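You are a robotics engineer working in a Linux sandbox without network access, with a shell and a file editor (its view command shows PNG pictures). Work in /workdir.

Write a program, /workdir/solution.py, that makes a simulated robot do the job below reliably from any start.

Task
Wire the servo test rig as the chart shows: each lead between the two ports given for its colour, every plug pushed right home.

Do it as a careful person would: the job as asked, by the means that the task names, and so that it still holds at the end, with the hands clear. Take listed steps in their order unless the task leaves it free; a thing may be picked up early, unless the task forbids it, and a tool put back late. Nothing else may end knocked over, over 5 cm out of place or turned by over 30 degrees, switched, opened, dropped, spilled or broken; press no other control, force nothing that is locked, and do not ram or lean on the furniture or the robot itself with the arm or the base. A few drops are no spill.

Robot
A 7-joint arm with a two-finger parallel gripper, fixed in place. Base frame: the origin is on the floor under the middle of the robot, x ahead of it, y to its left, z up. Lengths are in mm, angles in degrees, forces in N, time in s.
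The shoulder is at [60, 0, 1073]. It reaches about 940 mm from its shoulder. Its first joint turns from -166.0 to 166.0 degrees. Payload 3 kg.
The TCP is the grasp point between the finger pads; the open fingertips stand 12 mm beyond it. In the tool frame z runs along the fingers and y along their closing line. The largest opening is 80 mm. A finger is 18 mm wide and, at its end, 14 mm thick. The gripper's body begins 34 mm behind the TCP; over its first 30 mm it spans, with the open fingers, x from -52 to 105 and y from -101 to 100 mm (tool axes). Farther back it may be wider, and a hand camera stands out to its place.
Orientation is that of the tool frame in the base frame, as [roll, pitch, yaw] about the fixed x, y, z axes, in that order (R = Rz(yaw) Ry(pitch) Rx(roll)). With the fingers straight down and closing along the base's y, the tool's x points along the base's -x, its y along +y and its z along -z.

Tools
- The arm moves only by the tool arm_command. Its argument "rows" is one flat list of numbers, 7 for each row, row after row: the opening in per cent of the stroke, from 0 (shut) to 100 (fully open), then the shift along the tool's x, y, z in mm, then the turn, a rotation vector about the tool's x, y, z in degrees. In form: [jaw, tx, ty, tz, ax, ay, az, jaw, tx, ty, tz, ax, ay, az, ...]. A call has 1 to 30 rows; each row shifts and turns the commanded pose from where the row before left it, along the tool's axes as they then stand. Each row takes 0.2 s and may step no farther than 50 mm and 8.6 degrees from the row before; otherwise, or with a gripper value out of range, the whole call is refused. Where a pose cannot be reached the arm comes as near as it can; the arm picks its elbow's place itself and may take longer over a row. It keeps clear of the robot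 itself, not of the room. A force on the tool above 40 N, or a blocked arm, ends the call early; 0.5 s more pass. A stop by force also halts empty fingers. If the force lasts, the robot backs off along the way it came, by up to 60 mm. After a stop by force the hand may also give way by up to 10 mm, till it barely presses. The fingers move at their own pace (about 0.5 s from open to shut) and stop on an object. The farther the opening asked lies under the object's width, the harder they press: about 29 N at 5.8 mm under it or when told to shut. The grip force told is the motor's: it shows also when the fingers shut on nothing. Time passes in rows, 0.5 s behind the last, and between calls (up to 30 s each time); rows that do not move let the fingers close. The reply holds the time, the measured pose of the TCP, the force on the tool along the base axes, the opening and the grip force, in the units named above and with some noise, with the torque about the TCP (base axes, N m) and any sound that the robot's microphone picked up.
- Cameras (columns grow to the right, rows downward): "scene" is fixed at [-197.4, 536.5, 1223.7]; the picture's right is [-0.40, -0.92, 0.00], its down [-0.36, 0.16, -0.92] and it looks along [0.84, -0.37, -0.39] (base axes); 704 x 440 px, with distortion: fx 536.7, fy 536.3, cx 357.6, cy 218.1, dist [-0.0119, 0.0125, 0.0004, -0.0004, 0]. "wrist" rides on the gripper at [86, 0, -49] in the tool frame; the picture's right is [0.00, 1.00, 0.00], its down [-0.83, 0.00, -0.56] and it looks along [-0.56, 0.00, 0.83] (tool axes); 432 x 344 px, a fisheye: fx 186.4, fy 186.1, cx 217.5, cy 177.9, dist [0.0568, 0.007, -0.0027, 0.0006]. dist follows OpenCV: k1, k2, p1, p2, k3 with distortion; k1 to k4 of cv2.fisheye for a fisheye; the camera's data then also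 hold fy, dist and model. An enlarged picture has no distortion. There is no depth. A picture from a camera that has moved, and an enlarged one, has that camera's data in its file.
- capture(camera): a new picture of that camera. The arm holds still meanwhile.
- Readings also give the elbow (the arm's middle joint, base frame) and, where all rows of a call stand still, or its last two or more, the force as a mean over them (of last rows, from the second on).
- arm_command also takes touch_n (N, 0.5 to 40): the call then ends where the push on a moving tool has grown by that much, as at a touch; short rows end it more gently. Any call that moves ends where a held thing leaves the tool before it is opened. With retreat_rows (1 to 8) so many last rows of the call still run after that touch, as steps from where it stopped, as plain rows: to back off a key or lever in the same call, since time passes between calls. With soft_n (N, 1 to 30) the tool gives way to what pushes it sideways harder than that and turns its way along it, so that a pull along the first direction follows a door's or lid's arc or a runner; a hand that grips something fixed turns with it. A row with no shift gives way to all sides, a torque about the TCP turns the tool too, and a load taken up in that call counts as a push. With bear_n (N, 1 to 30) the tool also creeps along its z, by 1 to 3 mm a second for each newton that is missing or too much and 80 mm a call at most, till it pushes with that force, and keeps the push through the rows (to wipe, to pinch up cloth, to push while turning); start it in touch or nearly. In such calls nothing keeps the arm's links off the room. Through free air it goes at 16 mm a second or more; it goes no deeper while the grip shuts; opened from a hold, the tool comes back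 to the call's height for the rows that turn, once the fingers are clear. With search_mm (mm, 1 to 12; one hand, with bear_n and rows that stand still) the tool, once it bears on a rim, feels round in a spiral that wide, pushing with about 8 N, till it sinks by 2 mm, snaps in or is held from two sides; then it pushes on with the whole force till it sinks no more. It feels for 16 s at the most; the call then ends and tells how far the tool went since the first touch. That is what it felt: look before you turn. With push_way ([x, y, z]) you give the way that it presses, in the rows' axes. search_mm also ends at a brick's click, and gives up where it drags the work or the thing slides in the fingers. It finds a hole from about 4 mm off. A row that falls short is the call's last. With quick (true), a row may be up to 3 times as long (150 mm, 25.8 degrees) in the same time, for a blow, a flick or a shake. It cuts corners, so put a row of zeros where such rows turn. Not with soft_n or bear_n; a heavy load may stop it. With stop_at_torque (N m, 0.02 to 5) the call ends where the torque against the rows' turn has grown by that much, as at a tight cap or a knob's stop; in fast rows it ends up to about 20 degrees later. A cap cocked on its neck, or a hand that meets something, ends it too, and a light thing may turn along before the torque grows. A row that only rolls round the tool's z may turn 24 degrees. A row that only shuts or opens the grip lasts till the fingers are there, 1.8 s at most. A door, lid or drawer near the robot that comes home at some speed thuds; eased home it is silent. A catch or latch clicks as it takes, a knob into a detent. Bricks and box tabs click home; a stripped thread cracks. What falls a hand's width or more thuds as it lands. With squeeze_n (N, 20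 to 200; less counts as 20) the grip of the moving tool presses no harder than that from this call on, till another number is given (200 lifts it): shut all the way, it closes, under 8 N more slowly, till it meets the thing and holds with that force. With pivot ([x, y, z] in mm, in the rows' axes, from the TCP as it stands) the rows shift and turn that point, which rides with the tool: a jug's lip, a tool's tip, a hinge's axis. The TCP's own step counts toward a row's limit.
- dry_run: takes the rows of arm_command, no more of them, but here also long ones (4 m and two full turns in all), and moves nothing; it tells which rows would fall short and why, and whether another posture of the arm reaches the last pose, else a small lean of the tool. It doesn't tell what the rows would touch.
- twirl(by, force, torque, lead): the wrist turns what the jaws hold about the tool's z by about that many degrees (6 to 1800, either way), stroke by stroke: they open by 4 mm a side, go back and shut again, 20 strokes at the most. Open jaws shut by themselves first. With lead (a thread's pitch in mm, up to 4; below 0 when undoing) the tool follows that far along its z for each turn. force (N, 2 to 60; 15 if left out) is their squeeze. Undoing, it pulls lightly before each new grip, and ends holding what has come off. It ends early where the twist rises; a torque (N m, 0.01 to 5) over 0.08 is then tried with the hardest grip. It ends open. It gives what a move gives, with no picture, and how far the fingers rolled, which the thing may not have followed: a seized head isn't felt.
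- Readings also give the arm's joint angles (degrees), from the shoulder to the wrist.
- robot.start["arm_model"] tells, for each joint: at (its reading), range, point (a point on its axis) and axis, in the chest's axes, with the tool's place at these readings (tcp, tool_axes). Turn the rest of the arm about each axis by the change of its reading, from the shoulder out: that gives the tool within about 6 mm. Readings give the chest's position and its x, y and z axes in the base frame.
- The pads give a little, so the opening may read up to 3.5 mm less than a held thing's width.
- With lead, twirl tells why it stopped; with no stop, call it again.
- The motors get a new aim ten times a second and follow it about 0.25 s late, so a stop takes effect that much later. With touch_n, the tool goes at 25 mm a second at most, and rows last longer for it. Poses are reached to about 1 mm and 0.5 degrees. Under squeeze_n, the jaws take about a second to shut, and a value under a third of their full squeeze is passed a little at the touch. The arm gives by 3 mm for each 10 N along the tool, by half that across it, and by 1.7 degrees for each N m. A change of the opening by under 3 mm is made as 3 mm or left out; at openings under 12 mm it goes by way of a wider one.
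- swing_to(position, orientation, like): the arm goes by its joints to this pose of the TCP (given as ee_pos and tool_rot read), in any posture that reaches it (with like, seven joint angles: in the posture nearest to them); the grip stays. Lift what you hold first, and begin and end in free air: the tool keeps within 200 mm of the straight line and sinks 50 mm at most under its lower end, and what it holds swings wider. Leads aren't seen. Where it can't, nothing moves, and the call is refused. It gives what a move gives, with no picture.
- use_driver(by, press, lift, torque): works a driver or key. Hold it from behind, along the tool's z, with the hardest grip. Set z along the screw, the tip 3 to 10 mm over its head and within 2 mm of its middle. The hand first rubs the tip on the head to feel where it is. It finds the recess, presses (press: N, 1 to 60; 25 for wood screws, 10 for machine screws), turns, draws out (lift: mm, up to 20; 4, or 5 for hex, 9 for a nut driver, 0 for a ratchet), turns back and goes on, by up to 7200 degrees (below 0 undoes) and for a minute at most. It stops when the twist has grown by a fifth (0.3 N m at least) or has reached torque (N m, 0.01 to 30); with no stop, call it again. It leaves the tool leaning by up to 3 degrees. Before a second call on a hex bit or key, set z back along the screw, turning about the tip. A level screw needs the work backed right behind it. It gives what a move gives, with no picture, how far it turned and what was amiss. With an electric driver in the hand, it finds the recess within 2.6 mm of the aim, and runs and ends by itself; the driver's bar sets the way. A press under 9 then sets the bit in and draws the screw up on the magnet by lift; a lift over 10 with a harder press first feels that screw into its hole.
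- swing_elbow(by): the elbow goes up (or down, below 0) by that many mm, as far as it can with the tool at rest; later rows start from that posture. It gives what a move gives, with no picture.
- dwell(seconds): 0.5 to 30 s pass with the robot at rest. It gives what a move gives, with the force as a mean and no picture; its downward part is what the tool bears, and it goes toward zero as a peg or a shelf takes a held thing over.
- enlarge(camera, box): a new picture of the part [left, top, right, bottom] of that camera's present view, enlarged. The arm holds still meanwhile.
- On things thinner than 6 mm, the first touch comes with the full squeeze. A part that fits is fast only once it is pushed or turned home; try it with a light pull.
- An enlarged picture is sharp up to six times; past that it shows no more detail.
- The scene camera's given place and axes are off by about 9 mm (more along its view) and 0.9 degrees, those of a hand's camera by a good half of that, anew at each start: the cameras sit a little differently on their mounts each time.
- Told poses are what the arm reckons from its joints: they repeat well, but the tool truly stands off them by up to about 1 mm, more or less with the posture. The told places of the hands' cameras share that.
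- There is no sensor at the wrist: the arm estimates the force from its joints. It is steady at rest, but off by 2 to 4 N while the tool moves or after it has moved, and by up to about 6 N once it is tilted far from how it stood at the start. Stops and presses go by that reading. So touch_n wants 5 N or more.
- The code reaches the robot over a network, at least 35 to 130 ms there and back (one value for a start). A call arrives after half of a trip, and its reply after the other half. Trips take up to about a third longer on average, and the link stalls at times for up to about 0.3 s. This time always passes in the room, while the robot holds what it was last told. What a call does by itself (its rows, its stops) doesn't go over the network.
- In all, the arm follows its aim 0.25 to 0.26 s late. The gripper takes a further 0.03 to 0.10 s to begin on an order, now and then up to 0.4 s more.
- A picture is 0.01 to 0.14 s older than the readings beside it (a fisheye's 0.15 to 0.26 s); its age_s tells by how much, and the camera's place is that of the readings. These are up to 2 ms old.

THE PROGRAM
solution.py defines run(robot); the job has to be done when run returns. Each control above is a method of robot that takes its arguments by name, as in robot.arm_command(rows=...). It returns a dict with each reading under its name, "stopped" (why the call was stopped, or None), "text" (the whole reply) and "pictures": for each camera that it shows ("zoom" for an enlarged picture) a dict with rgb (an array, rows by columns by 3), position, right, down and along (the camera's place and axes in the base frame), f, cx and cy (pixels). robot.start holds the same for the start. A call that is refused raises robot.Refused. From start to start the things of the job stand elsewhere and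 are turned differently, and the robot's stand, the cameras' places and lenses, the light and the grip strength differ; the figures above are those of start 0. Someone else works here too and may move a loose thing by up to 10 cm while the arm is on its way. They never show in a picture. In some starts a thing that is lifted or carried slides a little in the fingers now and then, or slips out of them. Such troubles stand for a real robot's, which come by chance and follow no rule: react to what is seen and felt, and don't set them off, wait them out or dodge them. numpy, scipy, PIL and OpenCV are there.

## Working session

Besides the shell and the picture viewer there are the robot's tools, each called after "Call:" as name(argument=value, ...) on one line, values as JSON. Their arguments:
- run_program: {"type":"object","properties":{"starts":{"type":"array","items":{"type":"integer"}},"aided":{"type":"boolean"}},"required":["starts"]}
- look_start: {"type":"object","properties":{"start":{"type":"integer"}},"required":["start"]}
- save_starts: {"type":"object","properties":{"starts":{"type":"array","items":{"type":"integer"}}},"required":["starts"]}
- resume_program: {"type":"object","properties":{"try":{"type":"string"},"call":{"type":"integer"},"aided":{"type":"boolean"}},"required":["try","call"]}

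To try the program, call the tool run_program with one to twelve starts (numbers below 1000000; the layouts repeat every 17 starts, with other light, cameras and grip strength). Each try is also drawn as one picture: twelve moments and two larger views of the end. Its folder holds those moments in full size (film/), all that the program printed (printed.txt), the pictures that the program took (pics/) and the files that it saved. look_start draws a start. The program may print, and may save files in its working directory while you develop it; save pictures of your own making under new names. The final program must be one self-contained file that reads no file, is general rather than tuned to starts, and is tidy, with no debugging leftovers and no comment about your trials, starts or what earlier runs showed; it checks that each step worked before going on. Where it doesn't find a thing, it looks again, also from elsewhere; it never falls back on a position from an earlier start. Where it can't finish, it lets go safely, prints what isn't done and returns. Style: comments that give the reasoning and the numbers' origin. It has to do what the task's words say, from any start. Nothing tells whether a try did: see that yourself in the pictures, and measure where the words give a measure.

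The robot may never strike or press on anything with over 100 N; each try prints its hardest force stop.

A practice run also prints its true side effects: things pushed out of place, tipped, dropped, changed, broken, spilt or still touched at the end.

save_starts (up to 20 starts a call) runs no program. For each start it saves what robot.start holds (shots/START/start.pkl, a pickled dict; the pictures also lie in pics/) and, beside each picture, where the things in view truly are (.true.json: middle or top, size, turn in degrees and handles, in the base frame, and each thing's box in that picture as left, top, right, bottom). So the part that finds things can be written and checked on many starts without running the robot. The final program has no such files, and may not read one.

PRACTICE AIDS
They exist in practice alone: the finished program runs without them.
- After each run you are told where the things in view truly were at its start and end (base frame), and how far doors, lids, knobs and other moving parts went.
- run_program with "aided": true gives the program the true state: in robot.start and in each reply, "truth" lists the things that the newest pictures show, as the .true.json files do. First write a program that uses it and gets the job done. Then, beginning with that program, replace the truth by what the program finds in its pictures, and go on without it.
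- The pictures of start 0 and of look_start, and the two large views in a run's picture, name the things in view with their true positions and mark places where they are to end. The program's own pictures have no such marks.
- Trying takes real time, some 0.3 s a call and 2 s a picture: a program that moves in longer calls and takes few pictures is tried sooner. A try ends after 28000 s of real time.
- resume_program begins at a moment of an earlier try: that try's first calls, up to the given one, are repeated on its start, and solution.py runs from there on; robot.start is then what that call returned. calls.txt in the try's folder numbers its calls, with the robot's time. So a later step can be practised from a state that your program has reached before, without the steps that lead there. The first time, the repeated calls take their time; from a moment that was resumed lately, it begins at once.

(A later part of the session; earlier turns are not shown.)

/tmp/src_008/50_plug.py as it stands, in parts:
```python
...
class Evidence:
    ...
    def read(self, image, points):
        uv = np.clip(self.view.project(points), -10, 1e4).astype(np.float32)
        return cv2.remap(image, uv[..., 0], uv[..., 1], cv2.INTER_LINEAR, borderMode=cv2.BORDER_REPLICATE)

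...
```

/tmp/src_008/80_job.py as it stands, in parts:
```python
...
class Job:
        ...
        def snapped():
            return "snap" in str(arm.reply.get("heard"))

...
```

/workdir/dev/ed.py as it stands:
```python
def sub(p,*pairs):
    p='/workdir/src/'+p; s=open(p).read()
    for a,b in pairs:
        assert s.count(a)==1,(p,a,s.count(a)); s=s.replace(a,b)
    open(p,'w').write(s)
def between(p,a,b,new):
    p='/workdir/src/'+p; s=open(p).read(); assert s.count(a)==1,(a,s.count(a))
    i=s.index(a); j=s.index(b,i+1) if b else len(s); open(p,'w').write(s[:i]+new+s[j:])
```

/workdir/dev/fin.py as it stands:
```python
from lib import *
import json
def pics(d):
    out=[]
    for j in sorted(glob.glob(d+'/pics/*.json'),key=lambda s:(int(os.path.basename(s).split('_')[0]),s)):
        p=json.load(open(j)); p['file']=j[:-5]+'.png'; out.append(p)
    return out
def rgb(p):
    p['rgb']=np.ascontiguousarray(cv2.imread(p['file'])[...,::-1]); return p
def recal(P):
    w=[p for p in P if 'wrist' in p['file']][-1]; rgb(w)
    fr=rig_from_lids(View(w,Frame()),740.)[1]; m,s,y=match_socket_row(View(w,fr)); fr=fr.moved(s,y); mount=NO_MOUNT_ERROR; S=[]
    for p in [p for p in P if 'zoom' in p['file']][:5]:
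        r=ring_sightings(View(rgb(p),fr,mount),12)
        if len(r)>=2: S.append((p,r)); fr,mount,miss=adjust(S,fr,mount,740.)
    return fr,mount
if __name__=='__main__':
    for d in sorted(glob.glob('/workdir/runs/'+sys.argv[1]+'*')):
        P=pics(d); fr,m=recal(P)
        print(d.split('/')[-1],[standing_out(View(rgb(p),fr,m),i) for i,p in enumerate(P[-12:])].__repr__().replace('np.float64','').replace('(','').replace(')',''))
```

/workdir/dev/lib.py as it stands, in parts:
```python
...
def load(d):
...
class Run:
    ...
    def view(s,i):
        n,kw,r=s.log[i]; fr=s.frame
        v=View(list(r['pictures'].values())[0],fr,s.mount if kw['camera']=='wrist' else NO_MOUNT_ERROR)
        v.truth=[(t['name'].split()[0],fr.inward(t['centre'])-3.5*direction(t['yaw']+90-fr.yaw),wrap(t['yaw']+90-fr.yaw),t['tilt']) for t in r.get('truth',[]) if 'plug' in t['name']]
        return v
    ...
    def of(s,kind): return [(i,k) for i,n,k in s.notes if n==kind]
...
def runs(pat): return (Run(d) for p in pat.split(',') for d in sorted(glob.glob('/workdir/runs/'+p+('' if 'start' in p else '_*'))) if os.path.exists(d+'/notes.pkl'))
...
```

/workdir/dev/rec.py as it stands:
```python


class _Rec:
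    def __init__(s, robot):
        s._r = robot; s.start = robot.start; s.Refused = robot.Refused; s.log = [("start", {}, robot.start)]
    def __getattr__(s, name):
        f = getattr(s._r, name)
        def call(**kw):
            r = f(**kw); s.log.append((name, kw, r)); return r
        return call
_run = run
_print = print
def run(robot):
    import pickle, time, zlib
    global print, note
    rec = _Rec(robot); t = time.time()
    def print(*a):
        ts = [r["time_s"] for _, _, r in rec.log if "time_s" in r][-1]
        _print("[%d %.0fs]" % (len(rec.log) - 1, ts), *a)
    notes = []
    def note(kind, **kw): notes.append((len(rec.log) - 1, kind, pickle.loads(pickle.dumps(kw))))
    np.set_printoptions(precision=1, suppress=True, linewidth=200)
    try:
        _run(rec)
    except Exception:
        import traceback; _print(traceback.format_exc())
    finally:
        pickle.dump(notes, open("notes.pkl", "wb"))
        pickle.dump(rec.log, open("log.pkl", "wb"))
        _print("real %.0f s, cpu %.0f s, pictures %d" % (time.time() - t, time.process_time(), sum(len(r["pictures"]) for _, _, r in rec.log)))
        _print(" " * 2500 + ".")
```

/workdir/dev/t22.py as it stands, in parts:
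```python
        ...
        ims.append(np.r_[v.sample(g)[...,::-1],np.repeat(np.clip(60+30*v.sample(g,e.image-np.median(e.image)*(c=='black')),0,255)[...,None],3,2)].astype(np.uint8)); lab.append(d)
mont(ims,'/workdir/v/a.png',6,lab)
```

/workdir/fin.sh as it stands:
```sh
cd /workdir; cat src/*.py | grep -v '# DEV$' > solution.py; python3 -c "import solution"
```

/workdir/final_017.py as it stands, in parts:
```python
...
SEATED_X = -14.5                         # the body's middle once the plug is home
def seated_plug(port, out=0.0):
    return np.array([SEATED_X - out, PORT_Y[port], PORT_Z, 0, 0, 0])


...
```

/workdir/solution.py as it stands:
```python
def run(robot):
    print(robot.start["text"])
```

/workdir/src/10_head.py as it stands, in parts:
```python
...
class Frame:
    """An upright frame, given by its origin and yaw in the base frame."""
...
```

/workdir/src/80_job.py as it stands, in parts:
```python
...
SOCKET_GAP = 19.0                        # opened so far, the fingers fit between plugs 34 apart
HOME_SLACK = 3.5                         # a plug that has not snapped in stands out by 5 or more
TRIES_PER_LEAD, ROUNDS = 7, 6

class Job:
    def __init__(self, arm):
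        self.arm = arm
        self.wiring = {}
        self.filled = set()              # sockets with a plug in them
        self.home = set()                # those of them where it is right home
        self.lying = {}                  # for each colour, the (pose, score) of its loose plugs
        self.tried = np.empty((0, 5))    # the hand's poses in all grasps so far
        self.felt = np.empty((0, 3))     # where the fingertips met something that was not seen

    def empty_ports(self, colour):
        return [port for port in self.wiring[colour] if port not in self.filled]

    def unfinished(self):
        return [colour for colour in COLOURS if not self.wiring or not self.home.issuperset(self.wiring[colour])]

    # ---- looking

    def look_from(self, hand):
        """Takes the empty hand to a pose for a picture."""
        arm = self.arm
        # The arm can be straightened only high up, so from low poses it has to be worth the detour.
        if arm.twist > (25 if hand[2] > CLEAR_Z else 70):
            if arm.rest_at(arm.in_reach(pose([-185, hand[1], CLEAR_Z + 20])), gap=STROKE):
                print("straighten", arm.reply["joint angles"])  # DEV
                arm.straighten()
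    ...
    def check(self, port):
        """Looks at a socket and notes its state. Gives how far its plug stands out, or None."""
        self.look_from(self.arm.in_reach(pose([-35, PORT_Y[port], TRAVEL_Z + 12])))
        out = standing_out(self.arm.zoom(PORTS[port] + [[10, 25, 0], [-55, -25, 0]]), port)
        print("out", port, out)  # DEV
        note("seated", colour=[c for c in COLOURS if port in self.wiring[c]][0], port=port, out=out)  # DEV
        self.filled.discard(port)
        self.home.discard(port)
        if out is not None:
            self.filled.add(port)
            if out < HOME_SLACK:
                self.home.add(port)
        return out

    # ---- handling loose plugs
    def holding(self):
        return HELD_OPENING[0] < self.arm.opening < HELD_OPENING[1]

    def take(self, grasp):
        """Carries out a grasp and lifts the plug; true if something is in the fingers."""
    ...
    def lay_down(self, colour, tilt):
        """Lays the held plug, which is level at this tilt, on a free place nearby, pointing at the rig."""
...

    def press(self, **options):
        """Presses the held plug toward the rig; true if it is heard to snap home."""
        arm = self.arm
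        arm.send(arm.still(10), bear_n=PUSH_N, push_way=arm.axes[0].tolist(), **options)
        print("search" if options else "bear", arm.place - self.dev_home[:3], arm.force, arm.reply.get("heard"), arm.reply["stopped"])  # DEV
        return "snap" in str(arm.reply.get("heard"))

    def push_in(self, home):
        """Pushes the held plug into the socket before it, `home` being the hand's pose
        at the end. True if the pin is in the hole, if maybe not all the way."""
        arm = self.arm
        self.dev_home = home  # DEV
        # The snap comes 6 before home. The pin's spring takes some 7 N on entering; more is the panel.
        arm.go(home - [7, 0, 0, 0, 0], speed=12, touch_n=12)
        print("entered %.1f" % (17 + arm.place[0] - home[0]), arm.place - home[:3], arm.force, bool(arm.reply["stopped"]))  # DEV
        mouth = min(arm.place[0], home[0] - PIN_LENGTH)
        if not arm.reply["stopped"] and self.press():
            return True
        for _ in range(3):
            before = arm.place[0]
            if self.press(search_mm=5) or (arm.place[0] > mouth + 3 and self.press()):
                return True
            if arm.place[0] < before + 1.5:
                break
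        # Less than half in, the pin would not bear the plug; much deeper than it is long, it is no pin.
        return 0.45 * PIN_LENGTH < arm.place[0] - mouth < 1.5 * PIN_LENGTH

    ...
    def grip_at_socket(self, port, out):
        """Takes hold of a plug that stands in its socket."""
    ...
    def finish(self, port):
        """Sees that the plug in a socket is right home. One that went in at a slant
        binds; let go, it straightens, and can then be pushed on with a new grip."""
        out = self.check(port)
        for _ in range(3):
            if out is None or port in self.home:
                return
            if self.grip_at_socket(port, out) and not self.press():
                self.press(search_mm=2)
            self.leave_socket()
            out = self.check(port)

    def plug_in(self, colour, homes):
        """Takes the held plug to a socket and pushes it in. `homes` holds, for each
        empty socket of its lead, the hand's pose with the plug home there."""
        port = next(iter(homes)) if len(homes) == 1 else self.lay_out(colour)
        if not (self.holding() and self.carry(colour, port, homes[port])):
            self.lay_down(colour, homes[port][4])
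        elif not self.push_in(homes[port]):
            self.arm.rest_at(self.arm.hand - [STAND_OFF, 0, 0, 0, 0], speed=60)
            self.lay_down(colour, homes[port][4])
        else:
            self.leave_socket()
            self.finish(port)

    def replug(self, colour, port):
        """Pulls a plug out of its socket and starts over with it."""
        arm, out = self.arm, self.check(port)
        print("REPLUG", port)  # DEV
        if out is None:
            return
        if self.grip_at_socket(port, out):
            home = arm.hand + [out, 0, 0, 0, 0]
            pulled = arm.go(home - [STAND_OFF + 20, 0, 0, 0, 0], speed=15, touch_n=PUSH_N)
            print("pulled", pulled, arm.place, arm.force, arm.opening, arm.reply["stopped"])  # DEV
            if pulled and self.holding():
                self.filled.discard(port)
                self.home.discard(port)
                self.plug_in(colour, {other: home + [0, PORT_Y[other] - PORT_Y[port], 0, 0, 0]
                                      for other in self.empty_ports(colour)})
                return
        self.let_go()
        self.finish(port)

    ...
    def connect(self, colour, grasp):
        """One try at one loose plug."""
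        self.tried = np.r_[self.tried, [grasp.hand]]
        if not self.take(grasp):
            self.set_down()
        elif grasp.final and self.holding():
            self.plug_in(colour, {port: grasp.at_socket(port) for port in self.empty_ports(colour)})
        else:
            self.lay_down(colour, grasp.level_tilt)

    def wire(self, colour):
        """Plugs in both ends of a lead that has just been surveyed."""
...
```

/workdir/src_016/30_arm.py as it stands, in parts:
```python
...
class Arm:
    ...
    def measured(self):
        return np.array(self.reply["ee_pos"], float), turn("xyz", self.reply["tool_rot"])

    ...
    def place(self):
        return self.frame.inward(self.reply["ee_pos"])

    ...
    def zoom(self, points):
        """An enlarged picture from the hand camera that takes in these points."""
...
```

```bash
cd /workdir && cat dev/resume.py; cat dev/b.sh
```

```text
# python3 dev/resume.py 'code using job, arm' RUN [RUN..]: harness for resume_program; picks the run by its joint angles
import sys,base64,zlib; sys.path.insert(0,'/workdir/dev')
from lib import *
data=[]
for d in sys.argv[2:]:
    r=Run(d); st={k:v for k,v in r.log[0][2].items() if k not in('truth','pictures')}
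    w=dict(r.log[0][2]['pictures']['wrist']); w['rgb']=np.zeros_like(w['rgb']); st['pictures']={'wrist':w}
    states={(x['time_s'],round(x['ee_pos'][0]/3)):i for i,(n,kw,x) in enumerate(r.log) if 'ee_pos' in x}
    data.append((d,st,r.frame.origin,r.frame.yaw,r.mount,[(i,x['time_s'],x['ee_pos']) for i,(n,kw,x) in enumerate(r.log) if 'ee_pos' in x],[(i,k['port'],k['out']) for i,k in r.of('seated')]))
blob=base64.b64encode(zlib.compress(pickle.dumps(data))).decode()
src=''.join(open(f).read() for f in sorted(glob.glob('/workdir/src/*.py')))
src+='''

def run(robot):
    import pickle,base64,zlib
    data=pickle.loads(zlib.decompress(base64.b64decode("%s")))
    now=robot.start
    _,call,(name,st,o,y,m,_,seen)=min(((abs(t-now["time_s"])+np.linalg.norm(np.subtract(p,now["ee_pos"])),i,d) for d in data for i,t,p in d[5]),key=lambda x:x[0])
    class R: start=st
    arm=Arm(R); arm.robot=robot; arm.reply=now; arm.aim=arm.measured(); arm.frame=Frame(o,y); arm.mount=m
    arm.gap=0 if now["finger_force"]>5 else now["opening"]
    note("cal",origin=o,yaw=y,mount=m)
    robot.log[0]=("start",{},st)
    job=Job(arm); job.wiring=dict(black=[0,5],red=[1,2],white=[3,4],yellow=[6,11],blue=[7,10],green=[8,9])
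    for i,p,out in seen:
        if i<=call and out is not None: job.filled.add(p); job.home.add(p)
    print("resumed",name,call,job.filled)
    exec(%r,dict(globals(),job=job,arm=arm,call=call,name=name))
'''%(blob,sys.argv[1])
open('/workdir/solution.py','w').write(src+open('/workdir/dev/rec.py').read())
python3 /workdir/dev/brief.py $1 | sed -E 's/ \|straighten \[[^]]*\]!//g; s/ back [0-9]+//g' | grep -E "^##|OUT|TOUCH|LIMIT|LIFT|!" | cut -c1-${2:-380}
```

```bash
cd /workdir && cp final_017.py solution.py && cd dev && python3 - <<'EOF'
from lib import *
import collections
rows=[]; S=[]
for r in runs('012,013,014,015,016'):
    last=0
    for i,k in r.of('seated'):
        calls=[(j,r.log[j]) for j in range(last,i) if r.log[j][0]=='arm_command']; last=i
        pressed=any('bear_n' in c[1] for j,c in calls)
        heard=[(j,'search' if 'search_mm' in c[1] else 'bear' if 'bear_n' in c[1] else 'go',c[2].get('heard')) for j,c in calls if 'snap' in str(c[2].get('heard'))]
        v=r.view(i); T=[t[1] for t in v.truth if np.linalg.norm(t[1]-seated_plug(k['port'])[:3])<15]
        tx=(SEATED_X-T[0][0]) if T else np.nan
        if pressed and (len(heard)!=1 or heard[0][1]=='go'): print(r.name,i,k['port'],k['out'],round(tx,1),heard)
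        rows.append((r.name,k['port'],k['out'],tx))
        S.append((r.name,i,k['port'],k['out'],tx,v.picture,r.frame.origin,r.frame.yaw,r.mount))
pickle.dump(S,open('/tmp/seated.pkl','wb'))
for n in sorted({r[0] for r in rows}):
    a=np.array([(r[2],r[3]) for r in rows if r[0]==n and r[2] is not None],float)
    print(n,'meas %.2f +- %.2f'%(a[:,0].mean(),a[:,0].std()),'true %.2f +- %.2f'%(np.nanmean(a[:,1]),np.nanstd(a[:,1])))
EOF
```

```text
012/4 meas 0.50 +- 0.29 true -0.46 +- 2.25
013/4 meas 0.46 +- 0.30 true -0.41 +- 2.03
014/12 meas 0.50 +- 0.22 true -0.16 +- 0.35
015/17 meas 0.92 +- 0.28 true -0.79 +- 2.32
015/18 meas 0.69 +- 0.40 true -1.61 +- 2.79
015/19 meas 0.73 +- 0.39 true -0.14 +- 2.87
015/20 meas 0.54 +- 0.32 true -0.45 +- 2.96
015/21 meas 0.56 +- 0.36 true 0.85 +- 0.30
015/22 meas 0.38 +- 0.39 true -1.41 +- 2.68
015/24 meas 0.84 +- 0.37 true 1.14 +- 0.83
015/27 meas 0.52 +- 0.34 true -0.99 +- 2.72
015/28 meas 0.76 +- 0.34 true -0.09 +- 2.37
015/30 meas 0.67 +- 0.34 true 0.77 +- 2.09
015/32 meas 0.54 +- 0.36 true 0.64 +- 2.07
015/46 meas 0.62 +- 0.39 true -1.41 +- 2.89
016/26 meas 0.71 +- 0.29 true -1.18 +- 2.70
016/31 meas 0.42 +- 0.31 true -0.32 +- 2.16
016/33 meas 0.65 +- 0.34 true 1.07 +- 0.33
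016/35 meas 0.69 +- 0.35 true 0.03 +- 2.80
016/36 meas 0.54 +- 0.35 true 0.64 +- 2.26
016/38 meas 0.48 +- 0.31 true 0.38 +- 0.47
016/40 meas 0.38 +- 0.26 true -0.28 +- 2.86
016/41 meas 0.75 +- 0.41 true 0.48 +- 2.81
016/42 meas 0.60 +- 0.35 true -0.63 +- 1.98
016/45 meas 0.76 +- 0.30 true -2.52 +- 2.73
016/49 meas 0.62 +- 0.36 true -0.34 +- 2.98
016/63 meas 0.65 +- 0.31 true -1.41 +- 2.99
```

```bash
cd /workdir && cat > /tmp/e.py <<'EOF'
import sys; sys.path.insert(0,'/workdir/dev')
from ed import *
sub('80_job.py',
("HOME_SLACK = 3.5                         # a plug that has not snapped in stands out by 5 or more\n",
 "HOME_SLACK = 1.75                        # the picture tells a plug's depth to within 1.5\n"),
("""        self.home = set()                # those of them where it is right home
""","""        self.snapped = set()             # those of them where it was heard to snap home
        self.home = set()                # those where it was also seen to be right in
"""),
("""        self.filled.discard(port)
        self.home.discard(port)
        if out is not None:
            self.filled.add(port)
            if out < HOME_SLACK:
                self.home.add(port)
        return out
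""","""        if out is None:
            self.note_empty(port)
            return None
        self.filled.add(port)
        self.home.discard(port)
        if port in self.snapped and out < HOME_SLACK:
            self.home.add(port)
        return out
"""),
("""    def unfinished(self):
""","""    def note_empty(self, port):
        for ports in (self.filled, self.snapped, self.home):
            ports.discard(port)

    def unfinished(self):
"""),
("""                self.filled.discard(port)
                self.home.discard(port)
                self.plug_in(""","""                self.note_empty(port)
                self.plug_in("""),
('''    def press(self, **options):
        """Presses the held plug toward the rig; true if it is heard to snap home."""''',
 '''    def press(self, port, **options):
        """Presses the held plug into a socket; true if it is heard to snap home."""'''),
("""        return "snap" in str(arm.reply.get("heard"))
""","""        heard = "snap" in str(arm.reply.get("heard"))
        if heard:
            self.snapped.add(port)
        return heard
"""),
("def push_in(self, home):","def push_in(self, port, home):"),
("# The snap comes 6 before home. The pin's","# The catch begins 6 before home. The pin's"),
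("""and self.press():
            return True
        for""","""and self.press(port):
            return True
        for"""),
("if self.press(search_mm=5) or (arm.place[0] > mouth + 3 and self.press()):","if self.press(port, search_mm=5) or (arm.place[0] > mouth + 3 and self.press(port)):"),
("""not self.press():
                self.press(search_mm=2)""","""not self.press(port):
                self.press(port, search_mm=2)"""),
("self.push_in(homes[port])","self.push_in(port, homes[port])"),
)
EOF
python3 /tmp/e.py; grep -n "press(" src/80_job.py
cat > dev/resume2.py <<'EOF'
# python3 dev/resume2.py 'code' RUNDIR START : harness for resume_program on a run of the final build
import sys,base64,zlib; sys.path.insert(0,'/workdir/dev')
from fin import *
fr,m=recal(pics('/workdir/runs/'+sys.argv[2]))
st=pickle.load(open('/workdir/shots/%s/start.pkl'%sys.argv[3],'rb'))
w=dict(st['pictures']['wrist']); w['rgb']=np.zeros_like(w['rgb']); st['pictures']={'wrist':w}
blob=base64.b64encode(zlib.compress(pickle.dumps((st,fr.origin,fr.yaw,m)))).decode()
src=''.join(open(f).read() for f in sorted(glob.glob('/workdir/src/*.py')))
src+='''

def run(robot):
    import pickle,base64,zlib
    st,o,y,m=pickle.loads(zlib.decompress(base64.b64decode("%s")))
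    now=robot.start
    class R: start=st
    arm=Arm(R); arm.robot=robot; arm.reply=now; arm.aim=arm.measured(); arm.frame=Frame(o,y); arm.mount=m
    arm.gap=0 if now["finger_force"]>5 else now["opening"]
    note("cal",origin=o,yaw=y,mount=m)
    robot.log[0]=("start",{},st)
    job=Job(arm); job.wiring=dict(black=[0,5],red=[1,2],white=[3,4],yellow=[6,11],blue=[7,10],green=[8,9])
    exec(%r,dict(globals(),job=job,arm=arm))
'''%(blob,sys.argv[1])
open('/workdir/solution.py','w').write(src+open('/workdir/dev/rec.py').read())
EOF
```

```text
278:    def press(self, port, **options):
297:        if not arm.reply["stopped"] and self.press(port):
301:            if self.press(port, search_mm=5) or (arm.place[0] > mouth + 3 and self.press(port)):
333:            if self.grip_at_socket(port, out) and not self.press(port):
334:                self.press(port, search_mm=2)
```

Call:
save_starts(starts=[111])

```text
shots/111: start.pkl, pics/000_scene.true.json, pics/000_wrist.true.json
```

```bash
cd /workdir && python3 dev/resume2.py 'job.leave_socket(); job.finish(6); print(job.home); job.withdraw(); job.report()' 017_start111 111
```

```text
(no output)
```

Call:
resume_program(try="017_start111", call=340)

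```text
start 111: the program ran to its end; ended at 929 s after 15 calls; force stops 0; side effects: none; picture: runs/021_start111/film.png
truly, at the start (base frame, mm): green test lead middle [460.0, 113.0, 742.0]; green test plug middle [553.0, 208.0, 746.0], turned -55.0 degrees; green test plug middle [580.0, 170.0, 746.0], turned -55.0 degrees; red test lead middle [346.0, 4.0, 743.0]; red test plug middle [478.0, 28.0, 746.0], turned -88.0 degrees; red test plug middle [470.0, -13.0, 746.0], turned -85.0 degrees; yellow test lead middle [388.0, -60.0, 743.0]; yellow test plug middle [519.0, -68.0, 746.0], turned -99.0 degrees; yellow test plug middle [511.0, -113.0, 746.0], turned -106.0 degrees; black test lead middle [437.0, -145.0, 742.0]; black test plug middle [565.0, -172.0, 746.0], turned -112.0 degrees; black test plug middle [548.0, -215.0, 746.0], turned -112.0 degrees; white test lead middle [341.0, -294.0, 742.0]; white test plug middle [460.0, -234.0, 746.0], turned -73.0 degrees; white test plug middle [473.0, -278.0, 746.0], turned -73.0 degrees; blue test lead middle [435.0, -332.0, 742.0]
truly, at the end (base frame, mm): green test lead middle [489.0, -304.0, 759.0]; green test plug middle [611.0, -335.0, 783.0], turned -90.0 degrees; green test plug middle [611.0, -261.0, 783.0], turned -90.0 degrees; red test lead middle [486.0, 53.0, 759.0]; red test plug middle [610.0, 93.0, 783.0], turned -90.0 degrees; red test plug middle [610.0, 4.0, 783.0], turned -90.0 degrees; yellow test lead middle [436.0, -231.0, 754.0]; yellow test plug middle [444.0, -396.0, 746.0], turned 32.0 degrees; yellow test plug middle [610.0, -193.0, 783.0], turned 90.0 degrees; black test lead middle [508.0, 2.0, 774.0]; black test plug middle [610.0, -139.0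, 783.0], turned -90.0 degrees; black test plug middle [610.0, 131.0, 783.0], turned 90.0 degrees; white test lead middle [482.0, -73.0, 759.0]; white test plug middle [610.0, -34.0, 783.0], turned -90.0 degrees; white test plug middle [610.0, -105.0, 783.0], turned -90.0 degrees; blue test lead middle [490.0, -311.0, 759.0]
                                                                                                                                                                                                                                                                                                                                                                                                                                                                                                                                                                                                                                                                                                                                                                                                                                                                                                                                                                                                                                                                                                                                                                                                                                                                                                                                                                                                                                                                                                                                                                                                                                                                                                                                                                                                                                                                                                                                                                                                                                                                                                                                                         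                                                                                                                                                                                                                                                                                                                                                                                                                                         .
```

```bash
cd /workdir && cut -c1-200 runs/021_start111/printed.txt | grep -v "^ *$"; sh fin.sh; md5sum solution.py; awk 'length>120' solution.py; cat > dev/ends.py <<'EOF'
# montage of the twelve last socket pictures of each run
import sys,glob,os,cv2,numpy as np
rows=[]
for d in sorted(glob.glob('/workdir/runs/'+sys.argv[1]+'*')):
    fs=sorted(glob.glob(d+'/pics/*zoom.png'),key=lambda s:int(os.path.basename(s).split('_')[0]))[-12:]
    row=[]
    for f in fs:
        im=cv2.imread(f); h,w=im.shape[:2]; row.append(cv2.resize(im[int(.22*h):,int(.15*w):int(.95*w)],(100,100),interpolation=cv2.INTER_AREA))
    lab=np.zeros((100,60,3),np.uint8); cv2.putText(lab,d.split('start')[-1],(2,55),0,.6,(255,255,255),1)
    rows.append(np.hstack([lab]+row))
cv2.imwrite('/workdir/v/a.png',np.vstack(rows))
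EOF
python3 dev/ends.py 017
```

```text
[4 907s] out 6 3.0
[7 912s] regrip 11.3
[8 914s] bear [ 1.1 -0.2 -1.1] [-25.1   1.2   6. ] snap None
[12 919s] out 6 1.0
[12 919s] {6}
[15 929s] Not done: the red lead SUPPLY + to METER A
[15 929s] Not done: the yellow lead OUT S to SERVO S
[15 929s] Not done: the green lead OUT - to SERVO -
[15 929s] Not done: the blue lead OUT + to SERVO +
[15 929s] Not done: the black lead SUPPLY - to IN -
[15 929s] Not done: the white lead METER COM to IN +
real 15 s, cpu 0 s, pictures 3
d42a2033960f7534026619e021802f5a  solution.py
```

View /workdir/v/a.png

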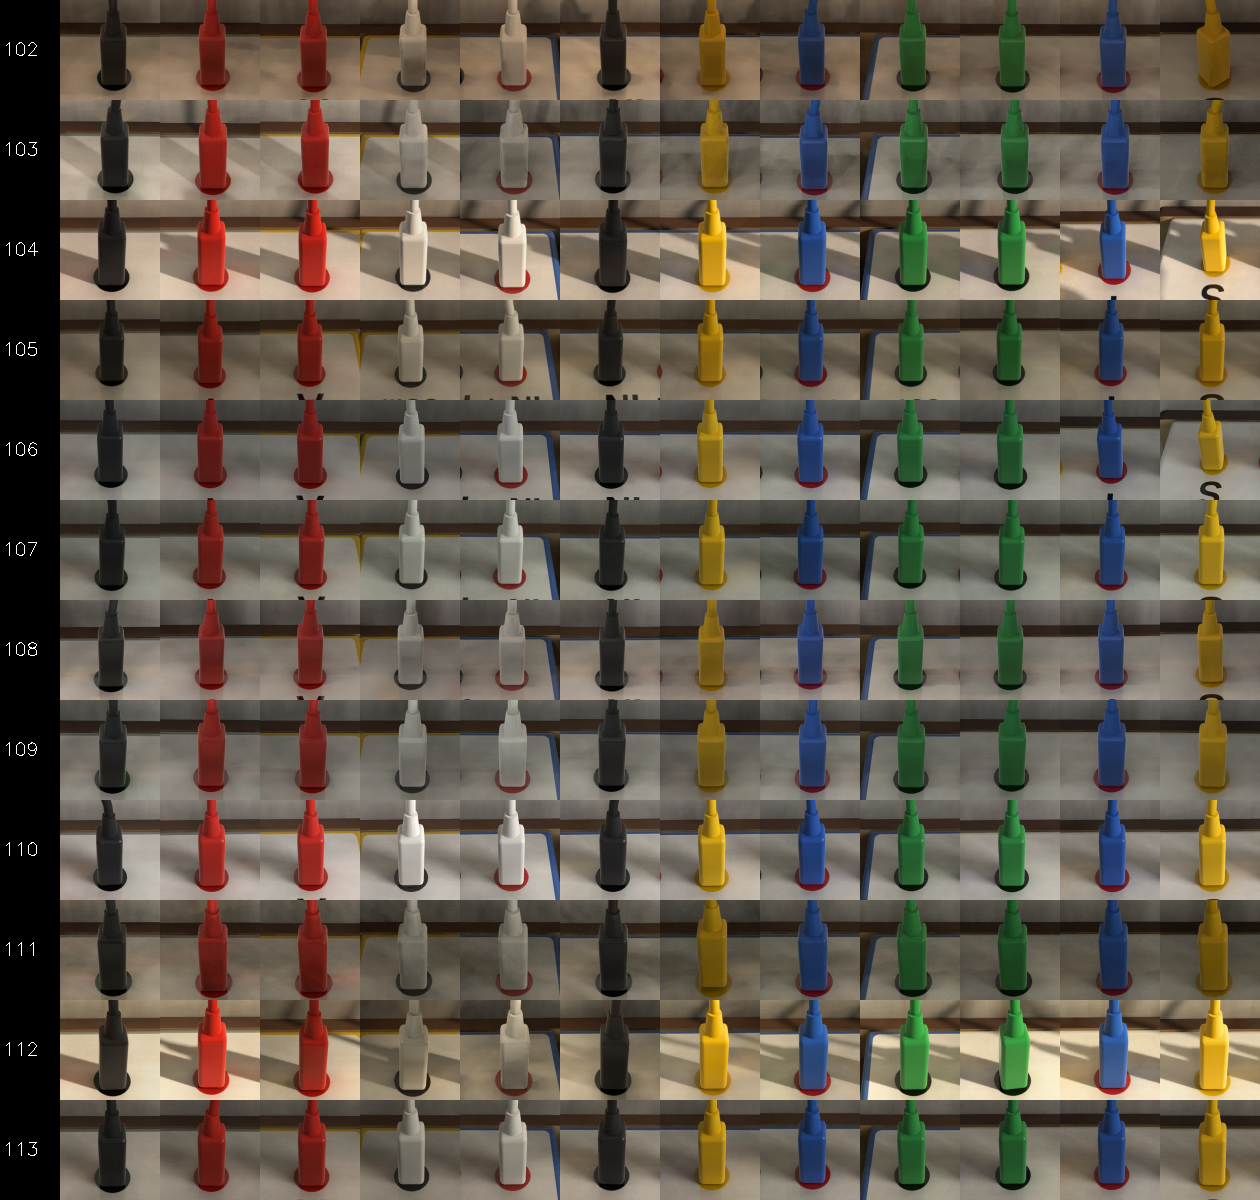

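```bash
cd /workdir && cat > /tmp/e.py <<'EOF'
import sys; sys.path.insert(0,'/workdir/dev')
from ed import *
sub('80_job.py',
("""    # ---- looking
""","""    def setback(self, colour, what):
        print(f"{self.arm.reply['time_s']:.0f} s: a {colour} plug {what}.")

    # ---- looking
"""),
("""homes[port])):
            self.lay_down(colour, homes[port][4])
        elif not self.push_in(port, homes[port]):
""","""homes[port])):
            self.setback(colour, "did not get to its socket" if self.holding() else "has slipped")
            self.lay_down(colour, homes[port][4])
        elif not self.push_in(port, homes[port]):
            self.setback(colour, f"did not enter {PORT_NAMES[port]}")
"""),
("""        if not self.take(grasp):
""","""        if not self.take(grasp):
            self.setback(colour, "was not lifted")
"""),
("""        else:
            self.lay_down(colour, grasp.level_tilt)
""","""        else:
            self.setback(colour, "is laid down for a better grip")
            self.lay_down(colour, grasp.level_tilt)
"""),
("""        if self.grip_at_socket(port, out):
            home =""","""        self.setback(colour, f"is to come out of {PORT_NAMES[port]} again")
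        if self.grip_at_socket(port, out):
            home ="""),
)
EOF
python3 /tmp/e.py; sh fin.sh; md5sum solution.py
```

```text
21c5581697be44df6b8c7175dc2cc67a  solution.py
```

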